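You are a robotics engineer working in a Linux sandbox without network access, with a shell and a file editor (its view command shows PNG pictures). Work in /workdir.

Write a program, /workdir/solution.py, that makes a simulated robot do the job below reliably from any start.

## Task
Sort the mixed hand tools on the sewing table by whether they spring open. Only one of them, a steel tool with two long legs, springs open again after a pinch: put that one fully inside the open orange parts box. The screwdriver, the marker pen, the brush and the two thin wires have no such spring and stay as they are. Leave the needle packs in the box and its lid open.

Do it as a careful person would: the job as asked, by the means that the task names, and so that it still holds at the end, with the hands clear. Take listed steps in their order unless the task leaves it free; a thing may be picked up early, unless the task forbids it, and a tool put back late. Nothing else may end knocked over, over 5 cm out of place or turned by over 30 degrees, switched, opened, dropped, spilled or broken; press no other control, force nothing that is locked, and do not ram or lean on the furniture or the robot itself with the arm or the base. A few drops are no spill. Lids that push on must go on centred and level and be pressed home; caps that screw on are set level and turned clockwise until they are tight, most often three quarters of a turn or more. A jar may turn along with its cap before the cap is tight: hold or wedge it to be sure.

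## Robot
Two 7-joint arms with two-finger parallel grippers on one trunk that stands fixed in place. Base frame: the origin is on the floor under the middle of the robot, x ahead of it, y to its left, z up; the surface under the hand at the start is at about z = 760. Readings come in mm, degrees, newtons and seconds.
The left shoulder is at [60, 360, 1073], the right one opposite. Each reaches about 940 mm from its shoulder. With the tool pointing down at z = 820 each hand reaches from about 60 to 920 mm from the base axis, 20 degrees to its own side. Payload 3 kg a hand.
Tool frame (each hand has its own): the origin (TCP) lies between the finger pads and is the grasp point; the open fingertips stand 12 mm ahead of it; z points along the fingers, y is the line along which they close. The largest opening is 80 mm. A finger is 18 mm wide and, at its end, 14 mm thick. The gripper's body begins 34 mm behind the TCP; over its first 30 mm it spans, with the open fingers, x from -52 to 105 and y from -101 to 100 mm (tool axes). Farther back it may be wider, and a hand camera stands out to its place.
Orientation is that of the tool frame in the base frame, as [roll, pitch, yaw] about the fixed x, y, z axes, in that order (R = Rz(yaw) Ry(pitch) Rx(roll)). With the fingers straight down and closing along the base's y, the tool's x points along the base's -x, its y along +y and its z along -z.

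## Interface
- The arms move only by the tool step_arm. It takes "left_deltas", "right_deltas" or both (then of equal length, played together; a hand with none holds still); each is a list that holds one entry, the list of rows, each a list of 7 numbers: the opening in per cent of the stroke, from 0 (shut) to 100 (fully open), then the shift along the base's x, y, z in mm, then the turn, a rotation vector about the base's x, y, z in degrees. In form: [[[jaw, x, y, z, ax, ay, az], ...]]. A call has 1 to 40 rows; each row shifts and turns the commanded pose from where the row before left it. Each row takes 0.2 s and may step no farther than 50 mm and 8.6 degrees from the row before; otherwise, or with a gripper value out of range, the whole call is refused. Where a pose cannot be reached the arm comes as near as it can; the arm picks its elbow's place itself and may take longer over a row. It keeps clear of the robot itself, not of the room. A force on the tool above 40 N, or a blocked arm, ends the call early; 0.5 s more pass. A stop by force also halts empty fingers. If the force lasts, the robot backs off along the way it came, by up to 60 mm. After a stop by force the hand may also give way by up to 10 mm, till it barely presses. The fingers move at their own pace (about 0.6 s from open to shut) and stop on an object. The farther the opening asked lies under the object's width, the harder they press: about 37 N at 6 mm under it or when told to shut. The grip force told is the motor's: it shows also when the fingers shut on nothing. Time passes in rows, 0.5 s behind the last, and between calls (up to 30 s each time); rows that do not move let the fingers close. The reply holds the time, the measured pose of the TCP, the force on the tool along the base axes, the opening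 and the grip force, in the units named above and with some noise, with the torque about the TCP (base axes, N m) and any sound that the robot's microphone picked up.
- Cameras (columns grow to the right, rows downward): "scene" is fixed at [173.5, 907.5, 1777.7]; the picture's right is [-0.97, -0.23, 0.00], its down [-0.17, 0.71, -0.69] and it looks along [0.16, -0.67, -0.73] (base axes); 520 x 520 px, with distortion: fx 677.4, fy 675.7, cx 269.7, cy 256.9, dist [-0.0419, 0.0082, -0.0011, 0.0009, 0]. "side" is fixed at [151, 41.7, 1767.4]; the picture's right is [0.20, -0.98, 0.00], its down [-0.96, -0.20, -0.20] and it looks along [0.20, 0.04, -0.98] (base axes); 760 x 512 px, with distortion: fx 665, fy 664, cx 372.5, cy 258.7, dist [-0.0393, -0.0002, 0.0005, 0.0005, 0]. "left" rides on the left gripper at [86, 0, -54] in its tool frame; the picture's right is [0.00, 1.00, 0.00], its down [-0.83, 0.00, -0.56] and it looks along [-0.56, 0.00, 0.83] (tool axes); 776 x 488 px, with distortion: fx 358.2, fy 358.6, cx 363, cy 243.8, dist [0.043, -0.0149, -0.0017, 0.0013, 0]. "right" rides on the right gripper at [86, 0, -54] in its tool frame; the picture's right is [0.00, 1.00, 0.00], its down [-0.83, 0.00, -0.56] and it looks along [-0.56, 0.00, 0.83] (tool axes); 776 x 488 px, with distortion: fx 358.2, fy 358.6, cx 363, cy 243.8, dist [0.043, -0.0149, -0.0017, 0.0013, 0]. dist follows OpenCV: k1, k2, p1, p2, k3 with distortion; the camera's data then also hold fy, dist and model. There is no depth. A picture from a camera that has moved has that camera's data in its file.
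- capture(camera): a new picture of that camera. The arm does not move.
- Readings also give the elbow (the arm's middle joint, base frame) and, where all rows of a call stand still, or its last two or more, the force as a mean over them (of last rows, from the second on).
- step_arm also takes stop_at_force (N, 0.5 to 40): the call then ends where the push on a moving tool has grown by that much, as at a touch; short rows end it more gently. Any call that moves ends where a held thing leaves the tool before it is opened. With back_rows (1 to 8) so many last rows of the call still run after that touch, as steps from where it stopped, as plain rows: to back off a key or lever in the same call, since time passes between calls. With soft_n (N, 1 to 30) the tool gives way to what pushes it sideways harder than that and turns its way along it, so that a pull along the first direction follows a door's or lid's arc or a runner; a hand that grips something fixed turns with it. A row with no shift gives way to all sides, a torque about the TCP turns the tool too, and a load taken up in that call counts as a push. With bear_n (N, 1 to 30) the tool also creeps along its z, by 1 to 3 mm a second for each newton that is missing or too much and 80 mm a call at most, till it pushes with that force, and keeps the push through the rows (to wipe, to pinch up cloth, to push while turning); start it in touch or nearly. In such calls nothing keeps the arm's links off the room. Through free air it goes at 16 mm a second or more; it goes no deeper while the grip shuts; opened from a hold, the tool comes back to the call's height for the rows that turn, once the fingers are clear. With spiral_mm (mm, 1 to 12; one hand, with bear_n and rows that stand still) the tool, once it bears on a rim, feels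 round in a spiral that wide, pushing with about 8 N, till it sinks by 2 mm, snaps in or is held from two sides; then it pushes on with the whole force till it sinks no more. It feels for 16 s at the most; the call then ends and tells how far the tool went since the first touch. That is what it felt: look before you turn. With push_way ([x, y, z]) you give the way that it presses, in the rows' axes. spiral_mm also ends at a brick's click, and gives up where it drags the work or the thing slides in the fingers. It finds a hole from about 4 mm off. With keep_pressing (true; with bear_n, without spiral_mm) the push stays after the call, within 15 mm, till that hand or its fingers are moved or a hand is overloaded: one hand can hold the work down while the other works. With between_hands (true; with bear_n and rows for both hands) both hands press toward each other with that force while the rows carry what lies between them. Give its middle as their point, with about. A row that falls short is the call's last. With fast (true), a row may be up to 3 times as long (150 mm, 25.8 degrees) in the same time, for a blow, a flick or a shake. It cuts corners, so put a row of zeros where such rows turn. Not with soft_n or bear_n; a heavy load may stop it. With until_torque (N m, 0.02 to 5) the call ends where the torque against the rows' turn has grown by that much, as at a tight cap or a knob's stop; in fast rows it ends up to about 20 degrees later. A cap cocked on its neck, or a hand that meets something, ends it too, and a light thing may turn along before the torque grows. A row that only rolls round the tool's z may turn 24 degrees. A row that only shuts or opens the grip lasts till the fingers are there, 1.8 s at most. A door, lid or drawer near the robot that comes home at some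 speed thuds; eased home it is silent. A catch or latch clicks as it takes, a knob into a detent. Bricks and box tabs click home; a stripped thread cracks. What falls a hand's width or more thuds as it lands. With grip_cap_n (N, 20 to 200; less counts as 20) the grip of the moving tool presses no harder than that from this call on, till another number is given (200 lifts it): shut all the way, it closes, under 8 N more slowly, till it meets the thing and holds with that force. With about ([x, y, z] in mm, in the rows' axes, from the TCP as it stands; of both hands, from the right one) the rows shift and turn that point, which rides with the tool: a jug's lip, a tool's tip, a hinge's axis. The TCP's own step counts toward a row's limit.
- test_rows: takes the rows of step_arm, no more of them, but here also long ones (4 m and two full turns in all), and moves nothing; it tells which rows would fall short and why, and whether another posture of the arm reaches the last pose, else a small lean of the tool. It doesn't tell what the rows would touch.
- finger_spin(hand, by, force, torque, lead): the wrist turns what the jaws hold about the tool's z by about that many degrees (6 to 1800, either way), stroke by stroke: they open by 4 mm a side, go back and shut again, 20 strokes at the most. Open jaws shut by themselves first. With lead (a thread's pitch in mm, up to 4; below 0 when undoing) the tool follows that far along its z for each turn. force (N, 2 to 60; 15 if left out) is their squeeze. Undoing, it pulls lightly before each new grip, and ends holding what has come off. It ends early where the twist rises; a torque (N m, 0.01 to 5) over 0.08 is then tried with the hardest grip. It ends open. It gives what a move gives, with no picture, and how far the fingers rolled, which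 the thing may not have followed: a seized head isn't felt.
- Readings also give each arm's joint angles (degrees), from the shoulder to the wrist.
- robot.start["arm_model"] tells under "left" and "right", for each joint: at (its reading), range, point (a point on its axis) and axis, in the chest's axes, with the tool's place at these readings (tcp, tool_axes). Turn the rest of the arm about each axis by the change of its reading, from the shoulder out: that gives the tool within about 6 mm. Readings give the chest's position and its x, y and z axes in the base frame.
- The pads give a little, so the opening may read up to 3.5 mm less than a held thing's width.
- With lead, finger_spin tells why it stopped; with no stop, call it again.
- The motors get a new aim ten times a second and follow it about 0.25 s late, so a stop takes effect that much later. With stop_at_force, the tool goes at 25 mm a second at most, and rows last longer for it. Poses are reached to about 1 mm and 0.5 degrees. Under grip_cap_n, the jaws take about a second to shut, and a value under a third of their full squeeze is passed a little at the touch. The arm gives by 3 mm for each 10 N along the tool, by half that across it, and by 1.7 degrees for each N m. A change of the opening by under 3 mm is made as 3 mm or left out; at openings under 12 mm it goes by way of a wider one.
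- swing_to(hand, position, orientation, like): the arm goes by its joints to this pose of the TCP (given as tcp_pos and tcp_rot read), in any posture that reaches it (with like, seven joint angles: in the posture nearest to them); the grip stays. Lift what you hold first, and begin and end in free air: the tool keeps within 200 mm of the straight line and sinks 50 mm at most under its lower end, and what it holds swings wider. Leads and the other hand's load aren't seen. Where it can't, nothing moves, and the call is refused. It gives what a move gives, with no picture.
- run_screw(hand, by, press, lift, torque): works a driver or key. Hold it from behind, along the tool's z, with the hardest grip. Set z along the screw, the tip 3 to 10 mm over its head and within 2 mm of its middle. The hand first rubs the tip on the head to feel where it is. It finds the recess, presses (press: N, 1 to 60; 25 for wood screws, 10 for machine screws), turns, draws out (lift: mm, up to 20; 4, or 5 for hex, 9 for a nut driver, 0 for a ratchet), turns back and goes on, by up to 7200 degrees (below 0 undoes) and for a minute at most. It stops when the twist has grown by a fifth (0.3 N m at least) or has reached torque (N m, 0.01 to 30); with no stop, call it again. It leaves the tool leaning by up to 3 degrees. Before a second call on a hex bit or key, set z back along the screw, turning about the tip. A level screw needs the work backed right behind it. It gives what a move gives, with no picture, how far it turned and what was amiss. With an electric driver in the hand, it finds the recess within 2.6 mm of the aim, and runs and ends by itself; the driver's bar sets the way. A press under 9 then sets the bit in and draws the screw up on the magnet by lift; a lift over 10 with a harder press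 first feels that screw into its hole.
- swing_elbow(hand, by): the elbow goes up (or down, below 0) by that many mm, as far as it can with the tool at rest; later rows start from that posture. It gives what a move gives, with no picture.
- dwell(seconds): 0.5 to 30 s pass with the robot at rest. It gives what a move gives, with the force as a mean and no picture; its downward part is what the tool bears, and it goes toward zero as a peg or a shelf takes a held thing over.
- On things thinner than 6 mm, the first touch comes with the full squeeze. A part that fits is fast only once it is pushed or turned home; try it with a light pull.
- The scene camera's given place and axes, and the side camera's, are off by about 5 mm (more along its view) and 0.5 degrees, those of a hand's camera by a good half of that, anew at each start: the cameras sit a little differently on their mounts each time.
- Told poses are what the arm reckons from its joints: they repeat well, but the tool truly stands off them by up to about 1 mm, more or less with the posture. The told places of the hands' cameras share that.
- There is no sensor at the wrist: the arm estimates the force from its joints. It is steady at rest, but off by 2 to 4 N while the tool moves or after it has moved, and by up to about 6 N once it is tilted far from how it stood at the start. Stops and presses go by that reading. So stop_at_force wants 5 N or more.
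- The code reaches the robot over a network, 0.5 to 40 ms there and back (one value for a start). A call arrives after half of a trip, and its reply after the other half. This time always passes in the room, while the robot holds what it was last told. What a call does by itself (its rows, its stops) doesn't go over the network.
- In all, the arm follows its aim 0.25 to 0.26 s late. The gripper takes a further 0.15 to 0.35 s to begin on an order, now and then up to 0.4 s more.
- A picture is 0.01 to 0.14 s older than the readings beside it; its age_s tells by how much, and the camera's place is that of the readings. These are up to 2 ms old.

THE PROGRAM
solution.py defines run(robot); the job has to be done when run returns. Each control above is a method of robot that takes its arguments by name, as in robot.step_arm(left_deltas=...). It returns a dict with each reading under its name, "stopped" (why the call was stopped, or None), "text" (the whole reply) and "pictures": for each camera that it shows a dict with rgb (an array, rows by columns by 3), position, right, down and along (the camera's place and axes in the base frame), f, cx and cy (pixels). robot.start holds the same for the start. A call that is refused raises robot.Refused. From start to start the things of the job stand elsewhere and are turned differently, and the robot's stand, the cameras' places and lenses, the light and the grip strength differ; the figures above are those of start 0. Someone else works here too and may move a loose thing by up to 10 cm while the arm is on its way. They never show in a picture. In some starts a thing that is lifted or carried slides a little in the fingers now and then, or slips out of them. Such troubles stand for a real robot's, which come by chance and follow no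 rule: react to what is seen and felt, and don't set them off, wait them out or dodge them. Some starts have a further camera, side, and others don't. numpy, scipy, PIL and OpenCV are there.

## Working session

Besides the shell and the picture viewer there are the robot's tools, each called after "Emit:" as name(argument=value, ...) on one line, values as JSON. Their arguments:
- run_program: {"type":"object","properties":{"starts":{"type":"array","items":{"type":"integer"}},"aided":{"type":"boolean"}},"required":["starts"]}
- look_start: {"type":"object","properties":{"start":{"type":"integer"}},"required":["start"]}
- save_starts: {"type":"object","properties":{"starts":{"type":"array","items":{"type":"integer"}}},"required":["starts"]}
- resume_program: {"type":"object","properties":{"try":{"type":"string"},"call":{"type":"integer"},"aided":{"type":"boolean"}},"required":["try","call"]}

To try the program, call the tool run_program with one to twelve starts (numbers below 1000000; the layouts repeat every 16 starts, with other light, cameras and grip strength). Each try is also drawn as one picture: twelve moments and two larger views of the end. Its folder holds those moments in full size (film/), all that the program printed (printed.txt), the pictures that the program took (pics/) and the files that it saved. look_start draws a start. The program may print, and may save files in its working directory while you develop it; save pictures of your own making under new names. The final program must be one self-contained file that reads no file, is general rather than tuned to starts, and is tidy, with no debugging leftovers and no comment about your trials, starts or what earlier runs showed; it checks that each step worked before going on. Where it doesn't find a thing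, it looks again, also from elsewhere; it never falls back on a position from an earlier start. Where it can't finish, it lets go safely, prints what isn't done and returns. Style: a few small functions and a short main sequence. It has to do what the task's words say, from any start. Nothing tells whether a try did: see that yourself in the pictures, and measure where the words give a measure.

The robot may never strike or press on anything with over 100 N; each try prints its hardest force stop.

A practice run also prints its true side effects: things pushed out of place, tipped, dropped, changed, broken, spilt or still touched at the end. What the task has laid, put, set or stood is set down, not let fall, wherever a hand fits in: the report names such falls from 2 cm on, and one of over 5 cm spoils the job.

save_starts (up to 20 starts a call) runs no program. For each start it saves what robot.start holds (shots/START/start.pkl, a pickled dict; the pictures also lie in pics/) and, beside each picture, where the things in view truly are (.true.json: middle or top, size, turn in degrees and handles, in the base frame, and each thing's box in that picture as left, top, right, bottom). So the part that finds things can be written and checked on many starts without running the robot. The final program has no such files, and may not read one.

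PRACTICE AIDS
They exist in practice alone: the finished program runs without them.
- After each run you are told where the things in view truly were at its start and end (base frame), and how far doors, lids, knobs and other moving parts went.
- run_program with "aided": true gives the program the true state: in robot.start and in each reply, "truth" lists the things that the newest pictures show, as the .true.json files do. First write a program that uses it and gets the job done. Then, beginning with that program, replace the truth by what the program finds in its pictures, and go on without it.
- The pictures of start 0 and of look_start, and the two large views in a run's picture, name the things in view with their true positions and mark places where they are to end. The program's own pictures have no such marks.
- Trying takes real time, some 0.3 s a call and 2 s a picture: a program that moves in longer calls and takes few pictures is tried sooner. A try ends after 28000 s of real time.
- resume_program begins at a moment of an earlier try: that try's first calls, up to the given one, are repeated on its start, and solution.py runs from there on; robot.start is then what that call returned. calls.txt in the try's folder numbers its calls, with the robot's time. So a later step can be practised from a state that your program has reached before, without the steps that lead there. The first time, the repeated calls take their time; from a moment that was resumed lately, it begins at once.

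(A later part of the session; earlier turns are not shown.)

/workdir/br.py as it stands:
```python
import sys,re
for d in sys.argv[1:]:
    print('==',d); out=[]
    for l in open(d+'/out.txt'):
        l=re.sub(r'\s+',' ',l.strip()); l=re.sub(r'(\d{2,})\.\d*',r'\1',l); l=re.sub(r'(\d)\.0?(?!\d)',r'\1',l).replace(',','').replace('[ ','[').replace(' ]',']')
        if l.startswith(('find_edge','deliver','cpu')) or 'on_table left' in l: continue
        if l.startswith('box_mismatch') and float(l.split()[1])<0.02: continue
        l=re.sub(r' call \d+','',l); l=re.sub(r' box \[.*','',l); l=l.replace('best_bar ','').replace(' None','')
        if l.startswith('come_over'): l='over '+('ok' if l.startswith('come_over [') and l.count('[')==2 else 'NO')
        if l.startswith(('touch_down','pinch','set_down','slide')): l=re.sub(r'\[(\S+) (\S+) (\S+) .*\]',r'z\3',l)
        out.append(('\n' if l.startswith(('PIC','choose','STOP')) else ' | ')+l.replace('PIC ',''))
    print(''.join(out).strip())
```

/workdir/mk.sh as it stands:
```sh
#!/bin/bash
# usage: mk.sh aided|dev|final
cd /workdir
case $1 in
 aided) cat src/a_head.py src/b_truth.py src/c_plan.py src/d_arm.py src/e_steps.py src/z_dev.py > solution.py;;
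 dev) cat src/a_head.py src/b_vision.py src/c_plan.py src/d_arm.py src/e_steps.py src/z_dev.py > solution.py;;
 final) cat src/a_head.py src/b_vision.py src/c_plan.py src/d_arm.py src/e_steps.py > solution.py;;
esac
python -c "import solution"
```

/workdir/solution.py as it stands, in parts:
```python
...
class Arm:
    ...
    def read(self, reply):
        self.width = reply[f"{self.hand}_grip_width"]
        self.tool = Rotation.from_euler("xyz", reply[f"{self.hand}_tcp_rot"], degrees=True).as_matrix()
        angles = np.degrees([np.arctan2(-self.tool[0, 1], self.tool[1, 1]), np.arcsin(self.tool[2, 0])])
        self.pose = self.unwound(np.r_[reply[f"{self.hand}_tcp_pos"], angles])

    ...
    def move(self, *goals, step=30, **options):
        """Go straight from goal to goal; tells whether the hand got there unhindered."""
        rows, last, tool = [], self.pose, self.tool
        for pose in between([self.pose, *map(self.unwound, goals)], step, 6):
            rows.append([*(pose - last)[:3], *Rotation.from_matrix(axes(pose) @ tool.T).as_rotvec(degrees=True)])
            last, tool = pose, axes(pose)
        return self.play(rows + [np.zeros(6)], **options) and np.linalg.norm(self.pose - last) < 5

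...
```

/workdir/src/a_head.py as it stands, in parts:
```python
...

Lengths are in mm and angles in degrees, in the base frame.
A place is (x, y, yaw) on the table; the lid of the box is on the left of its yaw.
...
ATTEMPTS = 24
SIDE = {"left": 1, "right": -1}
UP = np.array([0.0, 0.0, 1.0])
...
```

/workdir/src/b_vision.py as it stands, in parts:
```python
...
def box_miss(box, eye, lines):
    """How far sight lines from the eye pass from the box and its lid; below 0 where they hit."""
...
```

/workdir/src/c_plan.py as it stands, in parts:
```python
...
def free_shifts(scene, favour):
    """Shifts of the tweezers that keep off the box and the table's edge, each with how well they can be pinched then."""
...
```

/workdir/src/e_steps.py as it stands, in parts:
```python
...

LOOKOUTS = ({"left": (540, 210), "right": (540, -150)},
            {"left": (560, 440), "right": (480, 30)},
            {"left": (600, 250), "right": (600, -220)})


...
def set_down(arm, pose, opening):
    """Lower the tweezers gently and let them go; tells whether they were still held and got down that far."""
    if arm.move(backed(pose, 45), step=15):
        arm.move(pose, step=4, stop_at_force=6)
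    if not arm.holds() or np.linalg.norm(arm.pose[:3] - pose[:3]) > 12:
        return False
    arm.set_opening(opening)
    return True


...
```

```bash
cd /workdir && python - <<'EOF'
e=open('src/e_steps.py').read()
look='''LOOKOUTS = ({"left": (540, 210), "right": (540, -150)},
            {"left": (560, 440), "right": (480, 30)},
            {"left": (600, 250), "right": (600, -220)})
'''
e=e.replace(look+"\n\n","").replace("arm.move(pose, step=4, stop_at_force=6)","arm.move(pose, step=3, stop_at_force=6)")
open('src/e_steps.py','w').write(e)
h=open('src/a_head.py').read()
h=h.replace('''SIDE = {"left"''',look+'''SIDE = {"left"''')
h=h.replace('''Lengths are in mm''','''The hands' cameras find the box and the tweezers. Where no hand fits round the tweezers, the shut
fingertips first draw them into the open. They are pinched off their middle and lowered into the box
with the long end dipping. Every step is checked, and whatever goes amiss leads to a new look.

Lengths are in mm''')
open('src/a_head.py','w').write(h)
EOF
./mk.sh final; python -m pyflakes solution.py 2>&1 | head; awk 'length>120' solution.py | wc -l; awk 'length>125{print FILENAME": "FNR": "length}' solution.py; ls runs/014_start66 runs/014_start66/film | head -30; python br.py runs/014_start66 | grep -E "choose|slide"; sed -n 1,48p solution.py
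```

```text
python3.13: No module named pyflakes
9
solution.py: 207: 130
solution.py: 470: 127
runs/014_start66:
calls.txt
film
film.png
log.pkl
moves.pkl
out.txt
pics
printed.txt
solution.py

runs/014_start66/film:
00_0s.png
01_17s.png
02_26s.png
03_32s.png
04_39s.png
05_46s.png
06_67s.png
07_73s.png
08_87s.png
09_93s.png
10_98s.png
11_101s.png
choose s31 m24 left [596 109 782 237 43] o0 [-0 -80 0]
7 touch_down left TRUE [601 103 764] -169 0 | (45 [604 111 10]) | (37 [604 112 9]) | touch_down True z783 w 0 | slide z782 w 0
choose s18 m24 left [567 28 773 222 14] o48 (98 14)
"""Put the tweezers, the one tool that springs open, into the open orange parts box.

The hands' cameras find the box and the tweezers. Where no hand fits round the tweezers, the shut
fingertips first draw them into the open. They are pinched off their middle and lowered into the box
with the long end dipping. Every step is checked, and whatever goes amiss leads to a new look.

Lengths are in mm and angles in degrees, in the base frame.
A place is (x, y, yaw) on the table; the lid of the box is on the left of its yaw.
A pose is (x, y, z, yaw, pitch) of a hand; a positive pitch raises its camera.
"""
from collections import namedtuple
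from itertools import product

import cv2
import numpy as np
from scipy.optimize import least_squares
from scipy.spatial import cKDTree
from scipy.spatial.transform import Rotation

TABLE = 760.0                                # height of the table's top
FREE_DEPTH = 355.0                           # of the bare table, from its front edge
MACHINE_SETBACK = 382.0                      # from the table's front edge to the machine's lamp
BOX = np.array([102.5, 72.5, 72.0])          # half length, half width, height
WALL = 4.0
LID_LENGTH, LID_LEAN = 148.0, 25.0
HALF = 68.5                                  # half the length of the tweezers
TIP = 12.0                                   # fingertips ahead of the TCP
CAMERA = np.array([86.0, 0.0, -54.0])        # of a hand, in its tool frame
FINGERS = 0.23                               # how far down a hand's picture they begin, in focal lengths
HOVER = 110.0                                # how far back a hand waits to look before it goes down
CLEAR = 1020.0                               # a height at which a hand passes over the open lid
ATTEMPTS = 24
LOOKOUTS = ({"left": (540, 210), "right": (540, -150)},
            {"left": (560, 440), "right": (480, 30)},
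            {"left": (600, 250), "right": (600, -220)})
SIDE = {"left": 1, "right": -1}
UP = np.array([0.0, 0.0, 1.0])

Grip = namedtuple("Grip", "long tilt")       # how far the tweezers reach out under the camera, and their slope
Plan = namedtuple("Plan", "score margin hand pose opening grip shift", defaults=(None, None))


class Failed(Exception):
    """A step cannot be done."""


def sin(angle):
    return np.sin(np.radians(angle))
```

```bash
cd /workdir && cat mk.sh && wc -l solution.py && cat solution.py
```

```text
#!/bin/bash
# usage: mk.sh aided|dev|final
cd /workdir
case $1 in
 aided) cat src/a_head.py src/b_truth.py src/c_plan.py src/d_arm.py src/e_steps.py src/z_dev.py > solution.py;;
 dev) cat src/a_head.py src/b_vision.py src/c_plan.py src/d_arm.py src/e_steps.py src/z_dev.py > solution.py;;
 final) cat src/a_head.py src/b_vision.py src/c_plan.py src/d_arm.py src/e_steps.py > solution.py;;
esac
python -c "import solution"
710 solution.py
"""Put the tweezers, the one tool that springs open, into the open orange parts box.

The hands' cameras find the box and the tweezers. Where no hand fits round the tweezers, the shut
fingertips first draw them into the open. They are pinched off their middle and lowered into the box
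with the long end dipping. Every step is checked, and whatever goes amiss leads to a new look.

Lengths are in mm and angles in degrees, in the base frame.
A place is (x, y, yaw) on the table; the lid of the box is on the left of its yaw.
A pose is (x, y, z, yaw, pitch) of a hand; a positive pitch raises its camera.
"""
from collections import namedtuple
from itertools import product

import cv2
import numpy as np
from scipy.optimize import least_squares
from scipy.spatial import cKDTree
from scipy.spatial.transform import Rotation

TABLE = 760.0                                # height of the table's top
FREE_DEPTH = 355.0                           # of the bare table, from its front edge
MACHINE_SETBACK = 382.0                      # from the table's front edge to the machine's lamp
BOX = np.array([102.5, 72.5, 72.0])          # half length, half width, height
WALL = 4.0
LID_LENGTH, LID_LEAN = 148.0, 25.0
HALF = 68.5                                  # half the length of the tweezers
TIP = 12.0                                   # fingertips ahead of the TCP
CAMERA = np.array([86.0, 0.0, -54.0])        # of a hand, in its tool frame
FINGERS = 0.23                               # how far down a hand's picture they begin, in focal lengths
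HOVER = 110.0                                # how far back a hand waits to look before it goes down
CLEAR = 1020.0                               # a height at which a hand passes over the open lid
ATTEMPTS = 24
LOOKOUTS = ({"left": (540, 210), "right": (540, -150)},
            {"left": (560, 440), "right": (480, 30)},
            {"left": (600, 250), "right": (600, -220)})
SIDE = {"left": 1, "right": -1}
UP = np.array([0.0, 0.0, 1.0])

Grip = namedtuple("Grip", "long tilt")       # how far the tweezers reach out under the camera, and their slope
Plan = namedtuple("Plan", "score margin hand pose opening grip shift", defaults=(None, None))


class Failed(Exception):
    """A step cannot be done."""


def sin(angle):
    return np.sin(np.radians(angle))


def cos(angle):
    return np.cos(np.radians(angle))


def unit(angle):
    return np.array([cos(angle), sin(angle), 0.0])


def wrap(angle, period=360):
    return (angle + period / 2) % period - period / 2


def frame(place):
    """Origin and axes (as columns) of a place."""
    return np.array([*place[:2], TABLE]), np.stack([unit(place[2]), unit(place[2] + 90), UP], 1)


def axes(pose):
    """Tool axes (as columns) of a pose."""
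    out, pitch = -unit(pose[3]), pose[4]
    return np.stack([cos(pitch) * out + sin(pitch) * UP, unit(pose[3] + 90), sin(pitch) * out - cos(pitch) * UP], 1)


def backed(pose, distance):
    """The pose drawn back along its fingers."""
    return np.r_[pose[:3] - distance * axes(pose)[:, 2], pose[3:]]


def raised(pose, height):
    """The pose drawn back along its fingers until it is at least that high."""
    return backed(pose, max(0, height - pose[2]) / cos(pose[4]))


def apart(one, other):
    """How far an end of the tweezers goes, at most, from one place to the other."""
    return np.linalg.norm(one[:2] - other[:2]) + HALF * abs(sin(one[2] - other[2]))


def between(way, step, turn):
    """Poses along the straight legs of a way, in steps no longer than given; the first pose is left out."""
    legs = [np.linspace(a, b, int(max(np.linalg.norm(b[:3] - a[:3]) / step, np.linalg.norm(b[3:] - a[3:]) / turn)) + 2)[1:]
            for a, b in zip(way, way[1:])]
    return np.vstack(legs)


# ---------------------------------------------------------------- seeing

def lens(picture):
    """Camera axes (as columns), camera matrix and distortion of a picture."""
    matrix = [[picture["f"], 0, picture["cx"]], [0, picture.get("fy", picture["f"]), picture["cy"]], [0, 0, 1]]
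    turn = np.stack([picture[name] for name in ("right", "down", "along")], 1)
    return turn, np.array(matrix, float), np.array(picture.get("dist", np.zeros(5)), float)


def sight_lines(picture, pixels):
    turn, matrix, dist = lens(picture)
    flat = cv2.undistortPoints(np.array(pixels, float)[:, None], matrix, dist)[:, 0]
    return np.c_[flat, np.ones(len(flat))] @ turn.T


def colours_at(picture, points):
    """What a hand's camera shows at a grid of points, and which of them are in view past the fingers."""
    turn, matrix, (k1, k2, p1, p2, k3) = lens(picture)
    local = (points - picture["position"]) @ turn
    x, y = np.clip(local[..., :2] / np.maximum(local[..., 2:], 1), -1.4, 1.4).transpose(2, 0, 1)
    r = x * x + y * y
    gain = 1 + r * (k1 + r * (k2 + r * k3)) + 2 * (p1 * y + p2 * x)
    pixels = np.stack([x * gain + p2 * r, y * gain + p1 * r, np.ones_like(x)], -1) @ matrix[:2].T
    seen = ((pixels > 1) & (pixels < np.subtract(picture["rgb"].shape[1::-1], 2))).all(-1)
    seen &= (y < FINGERS) | (abs(x) < picture["opening"] / 200 - 0.05)
    return cv2.remap(picture["rgb"], pixels.astype(np.float32), None, cv2.INTER_LINEAR), seen


def grid(place, reach, height):
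    """Level points a millimetre apart round a place: rows along its yaw, columns across."""
    origin, turn = frame(place)
    along, across = np.mgrid[-reach[0]:reach[0] + 1, -reach[1]:reach[1] + 1]
    return origin + np.stack([along, across, np.full(along.shape, height)], -1) @ turn.T


def orange(rgb):
    hue, saturation, value = cv2.split(cv2.cvtColor(cv2.blur(rgb, (3, 3)), cv2.COLOR_RGB2HSV))
    return ((hue >= 5) & (hue <= 32) & (saturation > 170) & (value > 25)).astype(np.uint8)


def orange_outline(picture):
    """Sight lines to the outline of the largest orange patch."""
    mask = cv2.erode(cv2.dilate(orange(picture["rgb"]), np.ones((9, 9))), np.ones((7, 7)))
    outlines = cv2.findContours(mask, cv2.RETR_EXTERNAL, cv2.CHAIN_APPROX_NONE)[0]
    pixels = max(outlines, key=cv2.contourArea, default=np.zeros((0, 1, 2)))[::4, 0]
    pixels = pixels[((pixels > 3) & (pixels < np.subtract(mask.shape[::-1], 4))).all(1)]
    return sight_lines(picture, pixels) if len(pixels) > 40 else None


def box_miss(box, eye, lines):
    """How far sight lines from the eye pass from the box and its lid; below 0 where they hit."""
    origin, turn = frame(box)
    lean = turn @ Rotation.from_euler("x", -LID_LEAN, degrees=True).as_matrix()
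    lid = np.clip((abs(eye[2] - TABLE) - BOX[2]) / cos(LID_LEAN), 0, LID_LENGTH)      # the part below the eye
    misses = []
    for middle, part, half in ((origin + UP * BOX[2] / 2, turn, BOX * (1, 1, 0.5)),
                               (origin + turn @ (BOX * (0, 1, 1)) + lean[:, 2] * lid / 2, lean, (BOX[0], 2, lid / 2))):
        normals = np.cross((lines @ part)[..., None, :], np.eye(3))
        beyond = abs(normals @ ((eye - middle) @ part)) - abs(normals) @ half
        misses.append((beyond / (np.linalg.norm(normals, axis=-1) + 1e-9)).max(-1))
    return np.minimum(*misses)


def find_box(pictures):
    """The place of the open box that explains the orange outlines in the pictures, or None."""
    views = [(picture["position"], orange_outline(picture)) for picture in pictures]
    views = [(eye, lines) for eye, lines in views if lines is not None]
    if not views:
        return None

    def misses(box):
        return np.concatenate([box_miss(box, *view) for view in views])

    eye, lines = max(views, key=lambda view: len(view[1]))
    middle = np.median(eye + lines * (TABLE + BOX[2] - eye[2]) / lines[:, 2:], axis=0)
    fits = []
    for yaw in range(0, 360, 30):
        rough = least_squares(misses, [*(middle - 40 * unit(yaw + 90))[:2], yaw], loss="soft_l1", f_scale=5, max_nfev=25)
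        fits.append(least_squares(misses, rough.x, loss="cauchy", f_scale=3, max_nfev=25))
    best = min(fits, key=lambda fit: fit.cost)
    return best.x if np.mean(abs(best.fun) < 7) > 0.6 else None


def box_mismatch(picture, box):
    """The share of the pixels just inside and outside the expected outline of the box that have the wrong colour."""
    mask = orange(picture["rgb"])
    pixels = np.mgrid[4:mask.shape[1]:8, 4:int(picture["cy"] + FINGERS * picture["f"]):8].reshape(2, -1).T
    miss = box_miss(box, picture["position"], sight_lines(picture, pixels))
    near = (abs(miss) > 8) & (abs(miss) < 20)
    return np.sum(near & (mask[pixels[:, 1], pixels[:, 0]] != (miss < 0))) / (near.sum() + 100)


def find_edge(pictures, box):
    """The x of the table's front edge: where the dark floor gives way to the pale top."""
    points, steps = grid((420, -100, 0), (130, 300), 0), 0
    for picture in pictures:
        colours, seen = colours_at(picture, points)
        seen &= box_miss(box, picture["position"], points - picture["position"]) > 5
        pale = np.log(colours[..., 2] + 20.0)
        steps += (np.clip(pale[4:] - pale[:-4], -0.8, 0.8) * (seen[4:] & seen[:-4])).sum(1)
    return points[2 + np.argmax(steps), 0, 0]


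def read_table(picture, points, box, edge):
    """Brightness of the table at a grid of points (0 where it cannot be seen), and where coloured tools lie."""
    colours, seen = colours_at(picture, points)
    eye, mirrored = picture["position"], picture["position"] * (1, 1, -1) + 2 * TABLE * UP
    seen &= box_miss(box, eye, points - eye) > 7
    seen &= (points[..., 0] > edge + 5) & (points[..., 0] < edge + FREE_DEPTH)
    red, green, blue = cv2.split(np.log(cv2.blur(colours, (3, 3)).astype(np.float32) + 20))
    warm = cv2.morphologyEx(red - blue, cv2.MORPH_TOPHAT, np.ones((31, 31))) > 0.22
    warm &= (box_miss(box, mirrored, points - mirrored) > 50) | (red - green > 2 * (green - blue) + 0.2)   # steel mirrors the box
    coloured = cv2.morphologyEx(np.uint8(warm & seen), cv2.MORPH_OPEN, np.ones((5, 5)))
    return np.float32(np.stack([(colours.mean(2) + 20) * seen, coloured], -1))


def dark_band(views):
    """What speaks for tweezers down the columns: with their shadow they are a narrow, dark, colourless band."""
    depth = count = taken = 0
    for brightness, coloured in map(cv2.split, views):
        seen = cv2.erode(np.float32(brightness > 19), np.ones((9, 3)))
        even = cv2.morphologyEx(cv2.blur(brightness, (1, 7)), cv2.MORPH_OPEN, np.ones((1, 3))) * seen
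        beside = cv2.morphologyEx(even, cv2.MORPH_CLOSE, np.ones((1, 27)))
        depth, count, taken = depth + (1 - even / (beside + 1e-3)) * seen, count + seen, np.maximum(taken, coloured)
    depth = cv2.blur(depth / np.maximum(count, 1), (9, 1))
    band = np.where(count > 0, depth ** 2 / (depth ** 2 + 0.05 ** 2) - 0.4, 0)
    taken = cv2.morphologyEx(cv2.dilate(taken, np.ones((5, 7))), cv2.MORPH_CLOSE, np.ones((85, 1)))
    band = np.where(cv2.dilate(taken, np.ones((1, 21))) > 0.5, np.minimum(band, 0), band)
    return np.where(taken > 0.5, -0.5, band), np.where(taken > 0.5, 0.3, np.maximum(band, 0))


def sharp_edges(views):
    """What speaks for the legs themselves down the columns, as against their soft shadow."""
    brightness, coloured = cv2.split(views[0])
    seen = cv2.erode(np.float32((brightness > 19) & (coloured < 0.5)), np.ones((7, 9)))
    logs = np.log(cv2.blur(brightness, (1, 5)) + 1)
    edges = abs(logs - cv2.GaussianBlur(logs, (7, 1), 1.5)) * seen
    edges = cv2.blur(cv2.blur(edges, (13, 1)), (3, 1))
    floor = 2 * np.median(edges[seen > 0] if seen.any() else 0) + 0.003
    body = (edges / (edges + floor) - 0.5) * seen
    return body, np.maximum(body, 0)


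def grey_line(views):
    """What speaks for steel down the columns of a view of the box's orange floor; the needle packs tell nothing."""
    grey, inside = cv2.split(views[0])
    grey = cv2.blur(grey, (1, 5))
    packs = cv2.morphologyEx(grey, cv2.MORPH_OPEN, cv2.getStructuringElement(cv2.MORPH_ELLIPSE, (21, 21)))
    line = cv2.blur(cv2.morphologyEx(grey, cv2.MORPH_TOPHAT, np.ones((1, 21))), (11, 1))
    body = np.where(cv2.dilate(packs, np.ones((9, 9))) > 0.3, 0, line / (line + 0.04) - 0.5)
    return np.where(inside > 0.5, body, -0.5), 0 * body


def best_bar(evidence, views, place, reach, turns, pull=0.0):
    """Score and place of the best straight bar as long as the tweezers, in views laid out round a place.

    evidence tells for each point what speaks for a bar there, and what for its going on past its ends."""
    centre, best = np.array(views[0].shape[1::-1]) // 2, (-np.inf, place)
    size = 2 * reach + 31, 2 * reach + 201
    along, across = np.mgrid[-reach:reach + 1, -reach:reach + 1]
    for turn in turns:
        warp = cv2.getRotationMatrix2D(tuple(map(float, centre)), -turn, 1)
        warp[:, 2] += np.array(size) // 2 - centre
        body, beyond = map(np.float32, evidence([cv2.warpAffine(view, warp, size) for view in views]))
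        ends = 16 * cv2.blur(beyond, (1, 16))
        score = (137 * cv2.blur(body, (1, 137))[100:-100] - ends[20:-180] - ends[180:-20])[:, 15:-15]
        score -= pull * np.hypot(along, across)
        at = np.unravel_index(score.argmax(), score.shape)
        if score[at] > best[0]:
            yaw = place[2] + turn
            best = score[at], np.r_[place[:2] + (along[at] * unit(yaw) + across[at] * unit(yaw + 90))[:2], yaw]
    return best


def shows_in_box(picture, box):
    """How clearly the picture shows the tweezers lying on the floor of the box."""
    inner, (origin, turn), eye = BOX[:2] - WALL, frame(box), picture["position"]
    points = grid(box, inner.astype(int), 11)
    colours, seen = colours_at(picture, points)
    at_rim = points + (eye - points) * (BOX[2] - 11) / (eye[2] - TABLE - 11)
    seen &= (abs((at_rim - origin) @ turn)[..., :2] < inner - 4).all(-1)
    grey = np.minimum((colours[..., 2] + 5.0) / (colours[..., 0] + 25.0), 0.6)
    return best_bar(grey_line, [np.float32(np.stack([grey * seen, seen], -1))], box, 70, range(0, 180, 3))[0]


def clutter(views):
    """Where any view shows something darker than the table round it, or coloured."""
    found = False
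    for brightness, coloured in map(cv2.split, views):
        seen, even = cv2.erode(np.uint8(brightness > 19), np.ones((5, 5))), cv2.blur(brightness, (3, 3))
        found |= (seen > 0) & ((even < 0.85 * cv2.morphologyEx(even, cv2.MORPH_CLOSE, np.ones((51, 51)))) | (coloured > 0.5))
    return cv2.morphologyEx(np.uint8(found), cv2.MORPH_OPEN, np.ones((2, 2))) > 0


class Scene:
    """The box, the table's front edge, the tweezers and the other small things, as last seen."""

    def __init__(self):
< truncated lines 305-419 >
...tack([unit(heading), unit(heading + 90)])[:, :2])).min(0)
        if room.min() > 0:
            pose = touching(origin + turn @ (x, y, 0), BOX[2] - 42 + abs(pitch) * 0.25, box[2] + heading + 180, pitch)
            clear = min(*room, margin(hand, pose, lid, 14))
            slope_error = abs(grip.tilt - pitch - np.degrees(np.arcsin(24 / grip.long)))
            plans.append(Plan(clear + 0.1 * room[0] - 0.25 * slope_error, clear, hand, pose, 14, grip))
    return max(plans, key=lambda plan: plan.score)


def crowding(scene, pose, xs, ys):
    """Penalty for other small things near a patch of the table, given in the hand's level axes."""
    patch = np.array(list(product(xs, ys))) @ np.stack([-unit(pose[3]), unit(pose[3] + 90)])
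    return 6 * max(0, 4 - scene.room(patch + backed(pose, -TIP)[:3]))


def comfort(clear):
    """What a margin is worth: nothing more beyond 25 mm, and most where it is tight."""
    return min(clear, 25) + 2 * min(clear - 8, 0)


def hidden(scene, tweezers, pose):
    """The share of the tweezers that the box hides from the camera of a hand waiting over a pose."""
    eye = backed(pose, HOVER)[:3] + axes(pose) @ CAMERA
    return np.mean(box_miss(scene.box, eye, grid(tweezers, (int(HALF), 0), 5)[::8, 0] - eye) < 10)


def plan_pinch(scene, tweezers, favour, skews=(0, -15, 15, -30, 30)):
    """The best grip off the middle, with the long end under the camera. favour gives a bonus for a hand and pose."""
    points, plans = obstacles(scene), []
    for hand, end, offset, skew, pitch in product(SIDE, (0, 180), (30, 15), skews, (0, 7, 14, 22)):
        spot = frame(tweezers)[0] - offset * unit(tweezers[2] + end)
        pose = touching(spot, 0, tweezers[2] + end + skew + 180, pitch)
        grip, lift = Grip(HALF + offset, pitch), (backed(pose, HOVER) - pose)[:3]
        score = favour(hand, pose) - 0.2 * abs(skew) - 0.4 * abs(pitch - 14) - 0.25 * (30 - offset)
        score -= 20 * hidden(scene, tweezers, pose) + 0.3 * max(0, scene.edge + 35 - tweezers[0] - lift[0])
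        score -= crowding(scene, pose, np.linspace(0, grip.long, 20), [0]) if skew else 0
        for play in (34, 26):
            opening = play + 0.45 * abs(skew)
            clear = margin(hand, pose, points, opening, grip)
            penalty = 0.4 * (34 - play) + crowding(scene, pose, (-9, 0, 9), np.linspace(-1, 1, 15) * (opening / 2 + 14))
            plans.append(Plan(score + comfort(clear) - penalty, clear, hand, pose, opening, grip))
    return max(plans, key=lambda plan: plan.score)


def free_shifts(scene, favour):
    """Shifts of the tweezers that keep off the box and the table's edge, each with how well they can be pinched then."""
    tweezers, points = scene.tweezers, obstacles(scene)
    (origin, turn), body = frame(tweezers), grid(tweezers, (int(HALF), 0), 0)[::8, 0]
    for way, length in product(range(0, 360, 30), (45, 80)):
        steps = np.linspace(0, length, 11)[:, None] * unit(way)
        walls = [gap((points - origin - step) @ turn, [(-HALF, HALF, 0, 0, 0, 10)]) for step in steps]
        if min(walls[2:]) > min(walls[0] - 1, 12) and (origin + steps[-1])[0] > min(origin[0], scene.edge + 40):
            pinch = plan_pinch(scene, tweezers + steps[-1], favour, skews=(0,))
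            yield pinch.score - 5 * max(0, 6 - scene.room(np.vstack(body + steps[2:, None]))), steps[-1]


def plan_slide(scene, favour):
    """Where to rest the shut fingertips on the tweezers, and how to draw them to a place where they can be pinched."""
    tweezers, points, starts, plans = scene.tweezers, obstacles(scene), [], []
    for hand, offset, skew, pitch in product(SIDE, (0, -26, 26, -52, 52), range(0, 360, 15), (0, -15, 15, 25, 35, 43)):
        spot = frame(tweezers)[0] + offset * unit(tweezers[2]) - 9 * np.sign(pitch) * unit(tweezers[2] + skew)
        pose = touching(spot, 8, tweezers[2] + skew, pitch)
        score = favour(hand, pose, carries=False) - 0.12 * abs(pitch) - 0.06 * abs(offset) - 30 * hidden(scene, tweezers, pose)
        score -= 5 * (pitch != 0 and abs(sin(skew)) > 0.9)       # the fingertips' lowest edge had best cross the tweezers
        starts.append(Plan(score, margin(hand, pose, points, 0), hand, pose, 0, None))
    starts.sort(key=lambda start: start.score + comfort(start.margin))
    for start, (gain, shift) in product(starts[-40:], sorted(free_shifts(scene, favour), key=lambda entry: entry[0])[-6:]):
        poses = start.pose + np.linspace(0, 1, 4)[:, None] * np.r_[shift, 0, 0]
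        clear = min(margin(start.hand, pose, points, 0) for pose in poses)
        low = np.linspace(-80 if start.pose[4] > 30 else -9, 9, 8)       # a steep hand's back comes near the table
        penalty = max(crowding(scene, pose, low, (-15, 0, 15)) for pose in poses)
        plans.append(start._replace(score=start.score + comfort(clear) + gain - penalty, margin=clear, shift=shift))
    return max(plans, key=lambda plan: plan.score, default=None)


def choose(scene, tried):
    """Plan a pinch, or a slide where the tweezers lie too near something for that."""
    if len(tried) == ATTEMPTS:
        raise Failed("no attempt to bring them there worked")
    at_box = {hand: 3 * min(plan_release(hand, scene.box, Grip(HALF + 30, 14)).margin - 7, 0) for hand in SIDE}

    def favour(hand, pose, carries=True):
        repeats = sum(plan.hand == hand and np.linalg.norm(wrap(plan.pose - pose)) < 14 for plan in tried)
        return carries * at_box[hand] - 6 * repeats + min(0, posture(hand, backed(pose, HOVER))[3])

    plan = plan_pinch(scene, scene.tweezers, favour)
    if plan.score < 8 and sum(earlier.grip is None for earlier in tried) < ATTEMPTS / 2:
        slide = plan_slide(scene, favour)
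        if slide and slide.score > plan.score + 10:
            plan = slide
    if plan.margin < -4:
        raise Failed("no hand fits in where they lie")
    return plan


def plan_way(arm, goal, scene, grip):
    """Poses to pass: back out along the fingers, cross where it is clear, go in along the fingers.

    A load is carried low and over the table."""
    points, start, goal, ways = obstacles(scene), arm.pose, arm.unwound(goal), []
    for height, rise, shift in product(range(860, 1071, 30), (0, 1), ((0, 0), (-80, 0), (80, 0), (0, -80), (0, 80))):
        out, over = raised(start, height * rise), raised(goal, height)
        way = [out, (out + over) / 2 + (*shift, 0, 0, 0), over, goal]
        poses = between([start, *way], 20, 12)
        margins = np.array([margin(arm.hand, pose, points, arm.opening, grip, stretch=18) for pose in poses])
        cost = 1 + np.exp((22 - np.maximum(margins, -30)) / 5)
        if grip:
            cost += (poses[:, 2] - TABLE) / 60 + np.maximum(0, scene.edge + 60 - poses[:, 0]) / 10
        ways.append((cost.sum(), way))
    return min(ways, key=lambda entry: entry[0])[1]


# ---------------------------------------------------------------- motion

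class Arm:
    """One arm, with its last readings and the opening that it was last told."""

    def __init__(self, robot, hand):
        self.robot, self.hand, self.opening = robot, hand, 80.0
        self.read(robot.start)

    def read(self, reply):
        self.width = reply[f"{self.hand}_grip_width"]
        self.tool = Rotation.from_euler("xyz", reply[f"{self.hand}_tcp_rot"], degrees=True).as_matrix()
        angles = np.degrees([np.arctan2(-self.tool[0, 1], self.tool[1, 1]), np.arcsin(self.tool[2, 0])])
        self.pose = self.unwound(np.r_[reply[f"{self.hand}_tcp_pos"], angles])

    def unwound(self, pose):
        return np.r_[pose[:3], posture(self.hand, np.array(pose, float))[2], pose[4]]

    def holds(self):
        return self.opening == 0 and 0.8 < self.width < 10

    def picture(self):
        return dict(self.robot.capture(camera=self.hand)["pictures"][self.hand], opening=self.width)

    def play(self, rows, **options):
        """Run rows of shifts and turns; tells whether they ran to their end."""
        for first in range(0, len(rows), 40):
            part = [[self.opening / 0.8, *map(float, row)] for row in rows[first:first + 40]]
            reply = self.robot.step_arm(**{f"{self.hand}_deltas": [part]}, **options)
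            self.read(reply)
            if reply["stopped"]:
                return False
        return True

    def move(self, *goals, step=30, **options):
        """Go straight from goal to goal; tells whether the hand got there unhindered."""
        rows, last, tool = [], self.pose, self.tool
        for pose in between([self.pose, *map(self.unwound, goals)], step, 6):
            rows.append([*(pose - last)[:3], *Rotation.from_matrix(axes(pose) @ tool.T).as_rotvec(degrees=True)])
            last, tool = pose, axes(pose)
        return self.play(rows + [np.zeros(6)], **options) and np.linalg.norm(self.pose - last) < 5

    def set_opening(self, opening):
        if opening != self.opening:
            self.opening = float(opening)
            self.play([np.zeros(6)] * 3)

    def withdraw(self):
        """Back out along the fingers until the hand is higher than the lid."""
        if self.pose[2] < CLEAR - 10:
            self.move(raised(self.pose, CLEAR))

    def park(self):
        """Take the hand up and out to its own side."""
        goal = np.array([380, 600 * SIDE[self.hand], 1150, 0, 0])
        if np.linalg.norm(self.pose - goal) > 20:
            self.withdraw()
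            self.move(goal, step=45)

    def look_down(self, x, y, z):
        """Go to a place high over the table with the fingers open and the camera looking down."""
        self.withdraw()
        self.set_opening(80)
        self.move(np.array([x, y, z, 0, 20]), step=45)


# ---------------------------------------------------------------- the job

def seen_in_box(arms, scene):
    """Look down into the box for the tweezers, if need be from a second place."""
    arms["right"].park()
    for dx, dy in ((25, 0), (10, 40)):
        arms["left"].look_down(scene.box[0] + dx, scene.box[1] + dy, 1080)
        if shows_in_box(arms["left"].picture(), scene.box) > 6:
            return True
    return False


def on_table(arms, scene, delivered):
    """Look from more and more places; True once the tweezers show on the table, False once they show in the box."""
    pictures = []
    for places, needed in zip(LOOKOUTS, (42, 42, 42 if delivered else 28)):
        for hand in sorted(SIDE, key=lambda hand: SIDE[hand] * (arms[hand].pose[1] - places[hand][1])):
            arms[hand].look_down(*places[hand], 1170)        # the hand that goes outward makes room first
        pictures += [arm.picture() for arm in arms.values()]
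        if scene.survey(pictures, needed):
            return True
        if scene.box is not None and seen_in_box(arms, scene):
            return False
    raise Failed("the box was not found" if scene.box is None else "they show neither on the table nor in the box")


def come_over(arm, scene, plan):
    """Hover over the tweezers and look; gives the planned pose as moved with them, or None if they are too far off."""
    arm.set_opening(plan.opening)
    if not arm.move(*plan_way(arm, backed(plan.pose, HOVER), scene, None)):
        return None
    picture, planned = arm.picture(), scene.tweezers
    seen = None if scene.box_moved(picture) else scene.look(picture, pull=0.02)
    if seen is None:
        return None
    scene.tweezers = seen
    (old, old_axes), (new, new_axes) = frame(planned), frame(seen)
    pose = np.r_[new + new_axes @ ((plan.pose[:3] - old) @ old_axes), plan.pose[3] + seen[2] - planned[2], plan.pose[4]]
    clear = margin(arm.hand, pose, obstacles(scene), plan.opening, plan.grip)
    return pose if apart(seen, planned) < 25 and clear > min(plan.margin - 2, 6) else None


def touch_down(arm, scene, pose):
    """Make sure that the tweezers are still there, and lower the fingertips until they rest where they should."""
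    if not arm.move(backed(pose, HOVER), backed(pose, 45)):
        return False
    seen = scene.look(arm.picture(), pull=0.15)
    if seen is None or apart(seen, scene.tweezers) > 16 or not arm.move(backed(pose, 20), step=15):
        return False
    arm.move(backed(pose, -8), step=3, stop_at_force=6)
    return arm.pose[2] < pose[2] + 4


def slide(arm, shift):
    """Draw the tweezers over the table under the fingertips."""
    arm.move(arm.pose + np.r_[shift, 0, 0], step=5, bear_n=5, push_way=[0, 0, -1])


def pinch(arm, opening):
    """Shut the fingers just off the table and lift; tells whether they hold the tweezers."""
    arm.move(backed(arm.pose, 0.5))
    arm.set_opening(0)
    if arm.holds():
        arm.move(backed(arm.pose, 40), step=15)
    if not arm.holds():
        arm.set_opening(opening)
    return arm.holds()


def set_down(arm, pose, opening):
    """Lower the tweezers gently and let them go; tells whether they were still held and got down that far."""
    if arm.move(backed(pose, 45), step=15):
        arm.move(pose, step=3, stop_at_force=6)
    if not arm.holds() or np.linalg.norm(arm.pose[:3] - pose[:3]) > 12:
        return False
    arm.set_opening(opening)
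    return True


def deliver(arm, scene, grip):
    """Carry the tweezers to the box and set them down in it; tells whether they were let go there."""
    plan, drooping = plan_release(arm.hand, scene.box, grip), Grip(grip.long, grip.tilt + 15)
    for _ in range(2):
        if arm.holds() and arm.move(*plan_way(arm, backed(plan.pose, HOVER), scene, drooping)):
            return not scene.box_moved(arm.picture()) and set_down(arm, plan.pose, plan.opening)
    return False


def put_back(arm, pose, opening):
    """Lay the tweezers down where they were taken."""
    if arm.move(raised(arm.pose, CLEAR), raised(pose, CLEAR), backed(pose, HOVER)):
        set_down(arm, backed(pose, 3), opening)
    arm.set_opening(opening)


def attempt(arm, scene, plan):
    """Do one planned slide, or one pinch and delivery; tells whether the tweezers were let go in the box."""
    pose = come_over(arm, scene, plan)
    try:
        if pose is None or not touch_down(arm, scene, pose):
            return False
        if plan.grip:
            return pinch(arm, plan.opening) and deliver(arm, scene, plan.grip)
        slide(arm, plan.shift)
        return False
    finally:
        if plan.grip and arm.holds():
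            put_back(arm, pose, plan.opening)
        arm.withdraw()


def run(robot):
    arms, scene = {hand: Arm(robot, hand) for hand in SIDE}, Scene()
    tried, delivered = [], False
    try:
        while on_table(arms, scene, delivered):
            plan = choose(scene, tried)
            tried.append(plan)
            arms["left" if plan.hand == "right" else "right"].park()
            delivered = attempt(arms[plan.hand], scene, plan)
            if delivered and seen_in_box(arms, scene):
                break
        print("Done: the tweezers lie in the box.")
    except (Failed, robot.Refused) as reason:
        print(f"Not done: the tweezers are not known to lie in the box ({reason}).")
```

```bash
cd /workdir && sed -n 298,425p solution.py; awk 'length>125 {print FILENAME": "FNR": "length}' src/[a-e]_*.py
```

```text
        return [read_table(picture, points, self.box, self.edge) for picture in pictures]

    def survey(self, pictures, needed):
        """Search the whole table; tells whether the box was found, and the tweezers with the score needed."""
        self.box = find_box(pictures)
        if self.box is None:
            return False
        self.edge = find_edge(pictures, self.box)
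        middle = np.array([self.edge + FREE_DEPTH / 2, -50, 0])
        points = grid(middle, (220, 450), 4)
        views = self.views(pictures, points)
        score, place = best_bar(dark_band, views, middle, 400, range(0, 180, 4), pull=0.03)
        if score < needed:
            return False
        if self.tweezers is None or apart(place, self.tweezers) > 20:      # else the closer look knows better
            self.tweezers = place
        origin, turn = frame(place)
        own = (abs((points - origin) @ turn) < (HALF + 14, 20, 10)).all(-1)
        self.others = cKDTree(points[clutter(views) & ~own, :2])
        return True

    def look(self, picture, pull):
        """The place of the tweezers in a close picture, or None if they are not about where they were."""
        views = self.views([picture], grid(self.tweezers, (140, 70), 5))
        score, place = best_bar(dark_band, views, self.tweezers, 30, range(-12, 13, 2), pull)
        views = self.views([picture], grid(place, (130, 45), 6))
        return best_bar(sharp_edges, views, place, 25, range(-5, 6), pull)[1] if score > 20 else None

    def box_moved(self, picture):
        """Whether the box is off its place; a doubt that two new surveys have not cleared is no move."""
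        moved = self.alarms < 2 and box_mismatch(picture, self.box) > 0.06
        self.alarms += moved
        return moved

    def room(self, points):
        """Least distance from the points to one of the other small things."""
        return self.others.query(points[:, :2])[0].min()


# ---------------------------------------------------------------- planning

def lid_points(box):
    origin, turn = frame(box)
    local = [(x, BOX[1] + t * sin(LID_LEAN), BOX[2] + t * cos(LID_LEAN))
             for x, t in product(np.linspace(-BOX[0], BOX[0], 19), np.linspace(0, LID_LENGTH, 18))]
    return origin + np.array(local) @ turn.T


def obstacles(scene):
    """Points on the box, on its lid and on a plane in front of the sewing machine."""
    origin, turn = frame(scene.box)
    ring = [(BOX[0] * a, BOX[1] * b) for t in np.linspace(-1, 1, 25) for a, b in ((t, 1), (t, -1), (1, t), (-1, t))]
    walls = origin + np.array([(x, y, z) for x, y in ring for z in (20, 46, BOX[2])]) @ turn.T
    machine = list(product([scene.edge + MACHINE_SETBACK], range(-450, 300, 25), range(810, 1120, 50)))
    return np.vstack([walls, lid_points(scene.box), machine])


def gap(points, blocks):
    """Least distance from the points to blocks (x0, x1, y0, y1, z0, z1); below 0 inside."""
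    blocks = np.array(blocks, float)[:, None]
    over = np.maximum(blocks[..., 0::2] - points, points - blocks[..., 1::2])
    return (np.linalg.norm(np.maximum(over, 0), axis=2) + np.minimum(over.max(2), 0)).min()


def posture(hand, pose):
    """Wrist centre, forearm axes, yaw within the last joint's range and slack to the arm's limits, elbow up."""
    tool, side = axes(pose), SIDE[hand]
    wrist = top = backed(pose, 207)[:3]
    for _ in range(3):
        span = wrist - (60, 360 * side, 1073)
        reach, bearing = np.linalg.norm(span), np.degrees(np.arctan2(span[1], span[0]))
        elbow = np.arccos(min(1, (393 ** 2 + reach ** 2 - 327 ** 2) / (2 * 393 * reach)))
        rise = np.degrees(elbow - np.arcsin(span[2] / reach)) + 12
        forearm = sin(rise) * UP - cos(rise) * unit(bearing)
        local = forearm @ tool
        wrist = top + 88 * tool[:, :2] @ local[:2] / np.hypot(*local[:2])
    bend = np.degrees(np.arccos(-local[2])) * np.sign((top - wrist) @ unit(bearing))
    twist = wrap(np.degrees(np.arctan2(local[1], local[0])) + 45 * side)
    yaw = bearing + twist - 45 * side
    inward = -side * unit(bearing + 90)
    slack = min(705 - reach, 1.5 * (bend - 5), 160 - abs(twist))
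    return wrist, np.stack([forearm, inward, np.cross(forearm, inward)], 1), yaw + wrap(pose[3] - yaw), slack


def margin(hand, pose, points, opening, grip=None, stretch=0):
    """How far hand, wrist and load keep from the points, also on the way in along the fingers, or from a limit."""
    finger = opening / 2 + 27
    outline = [(-11, 11, finger, TIP), (-22, 22, 102, -34), (-32, 32, 104, -62),
               (-53, 0, 17, -40), (0, 110, 15, -46), (-50, 50, 50, -100)]
    if grip:
        outline.append((grip.long - 2 * HALF, grip.long, 3, TIP + grip.long * sin(grip.tilt)))
    blocks = [(x0, x1, -y, y, -400, z) for x0, x1, y, z in outline]
    wrist, forearm, _, slack = posture(hand, pose)
    return min(gap((points - pose[:3]) @ axes(pose), blocks),
               gap((points - wrist) @ forearm, [(0, 300, 0, 80, 0, 0)]) - 58, slack + stretch)


def touching(spot, height, yaw, pitch):
    """The pose whose fingertips rest at that height over a spot."""
    pose = np.array([*spot[:2], TABLE + height + 8 * abs(sin(pitch)), yaw, pitch])
    return backed(pose, TIP)


def plan_release(hand, box, grip):
    """The pose with the hand just over the rim that leaves the most room to the walls and the lid."""
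    origin, turn = frame(box)
    lid, plans = lid_points(box), []
    outline = np.array([*product((-11, 11), (-34, 34)), *product((grip.long + 10, grip.long - 2 * HALF - 10), (-6, 6))])
    for end, slant, x, y, pitch in product((0, 1), (0, 20, 35, 45, 55), range(-40, 41, 10), range(-34, -17, 4), (-8, 0, 8)):
        heading = 180 - slant if end else slant
        room = (BOX[:2] - WALL - abs((x, y) + outline @ np.stack([unit(heading), unit(heading + 90)])[:, :2])).min(0)
        if room.min() > 0:
            pose = touching(origin + turn @ (x, y, 0), BOX[2] - 42 + abs(pitch) * 0.25, box[2] + heading + 180, pitch)
            clear = min(*room, margin(hand, pose, lid, 14))
            slope_error = abs(grip.tilt - pitch - np.degrees(np.arcsin(24 / grip.long)))
            plans.append(Plan(clear + 0.1 * room[0] - 0.25 * slope_error, clear, hand, pose, 14, grip))
    return max(plans, key=lambda plan: plan.score)


def crowding(scene, pose, xs, ys):
    """Penalty for other small things near a patch of the table, given in the hand's level axes."""
    patch = np.array(list(product(xs, ys))) @ np.stack([-unit(pose[3]), unit(pose[3] + 90)])
    return 6 * max(0, 4 - scene.room(patch + backed(pose, -TIP)[:3]))


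def comfort(clear):
    """What a margin is worth: nothing more beyond 25 mm, and most where it is tight."""
    return min(clear, 25) + 2 * min(clear - 8, 0)
src/b_truth.py: 10: 148
src/b_vision.py: 114: 130
src/c_plan.py: 136: 127
```

```bash
cd /workdir && python - <<'E'
import re
p='src/b_vision.py'; s=open(p).read()
old='''    warm &= (box_miss(box, mirrored, points - mirrored) > 50) | (red - green > 2 * (green - blue) + 0.2)   # steel mirrors the box
'''
new='''    mirroring = box_miss(box, mirrored, points - mirrored) <= 50       # steel that lies there looks orange
    warm &= ~mirroring | (red - green > 2 * (green - blue) + 0.2)
'''
assert old in s; open(p,'w').write(s.replace(old,new))
p='src/c_plan.py'; s=open(p).read()
old='''    for start, (gain, shift) in product(starts[-40:], sorted(free_shifts(scene, favour), key=lambda entry: entry[0])[-6:]):
'''
new='''    shifts = sorted(free_shifts(scene, favour), key=lambda entry: entry[0])
    for start, (gain, shift) in product(starts[-40:], shifts[-6:]):
'''
assert old in s; open(p,'w').write(s.replace(old,new))
E
./mk.sh final; sed -n 288,300p solution.py; python -m pyflakes solution.py 2>&1 | head; cp solution.py final_v1.py
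```

```text
    return cv2.morphologyEx(np.uint8(found), cv2.MORPH_OPEN, np.ones((2, 2))) > 0


class Scene:
    """The box, the table's front edge, the tweezers and the other small things, as last seen."""

    def __init__(self):
        self.box = self.edge = self.tweezers = self.others = None
        self.alarms = 0

    def views(self, pictures, points):
        return [read_table(picture, points, self.box, self.edge) for picture in pictures]
python3.13: No module named pyflakes
```

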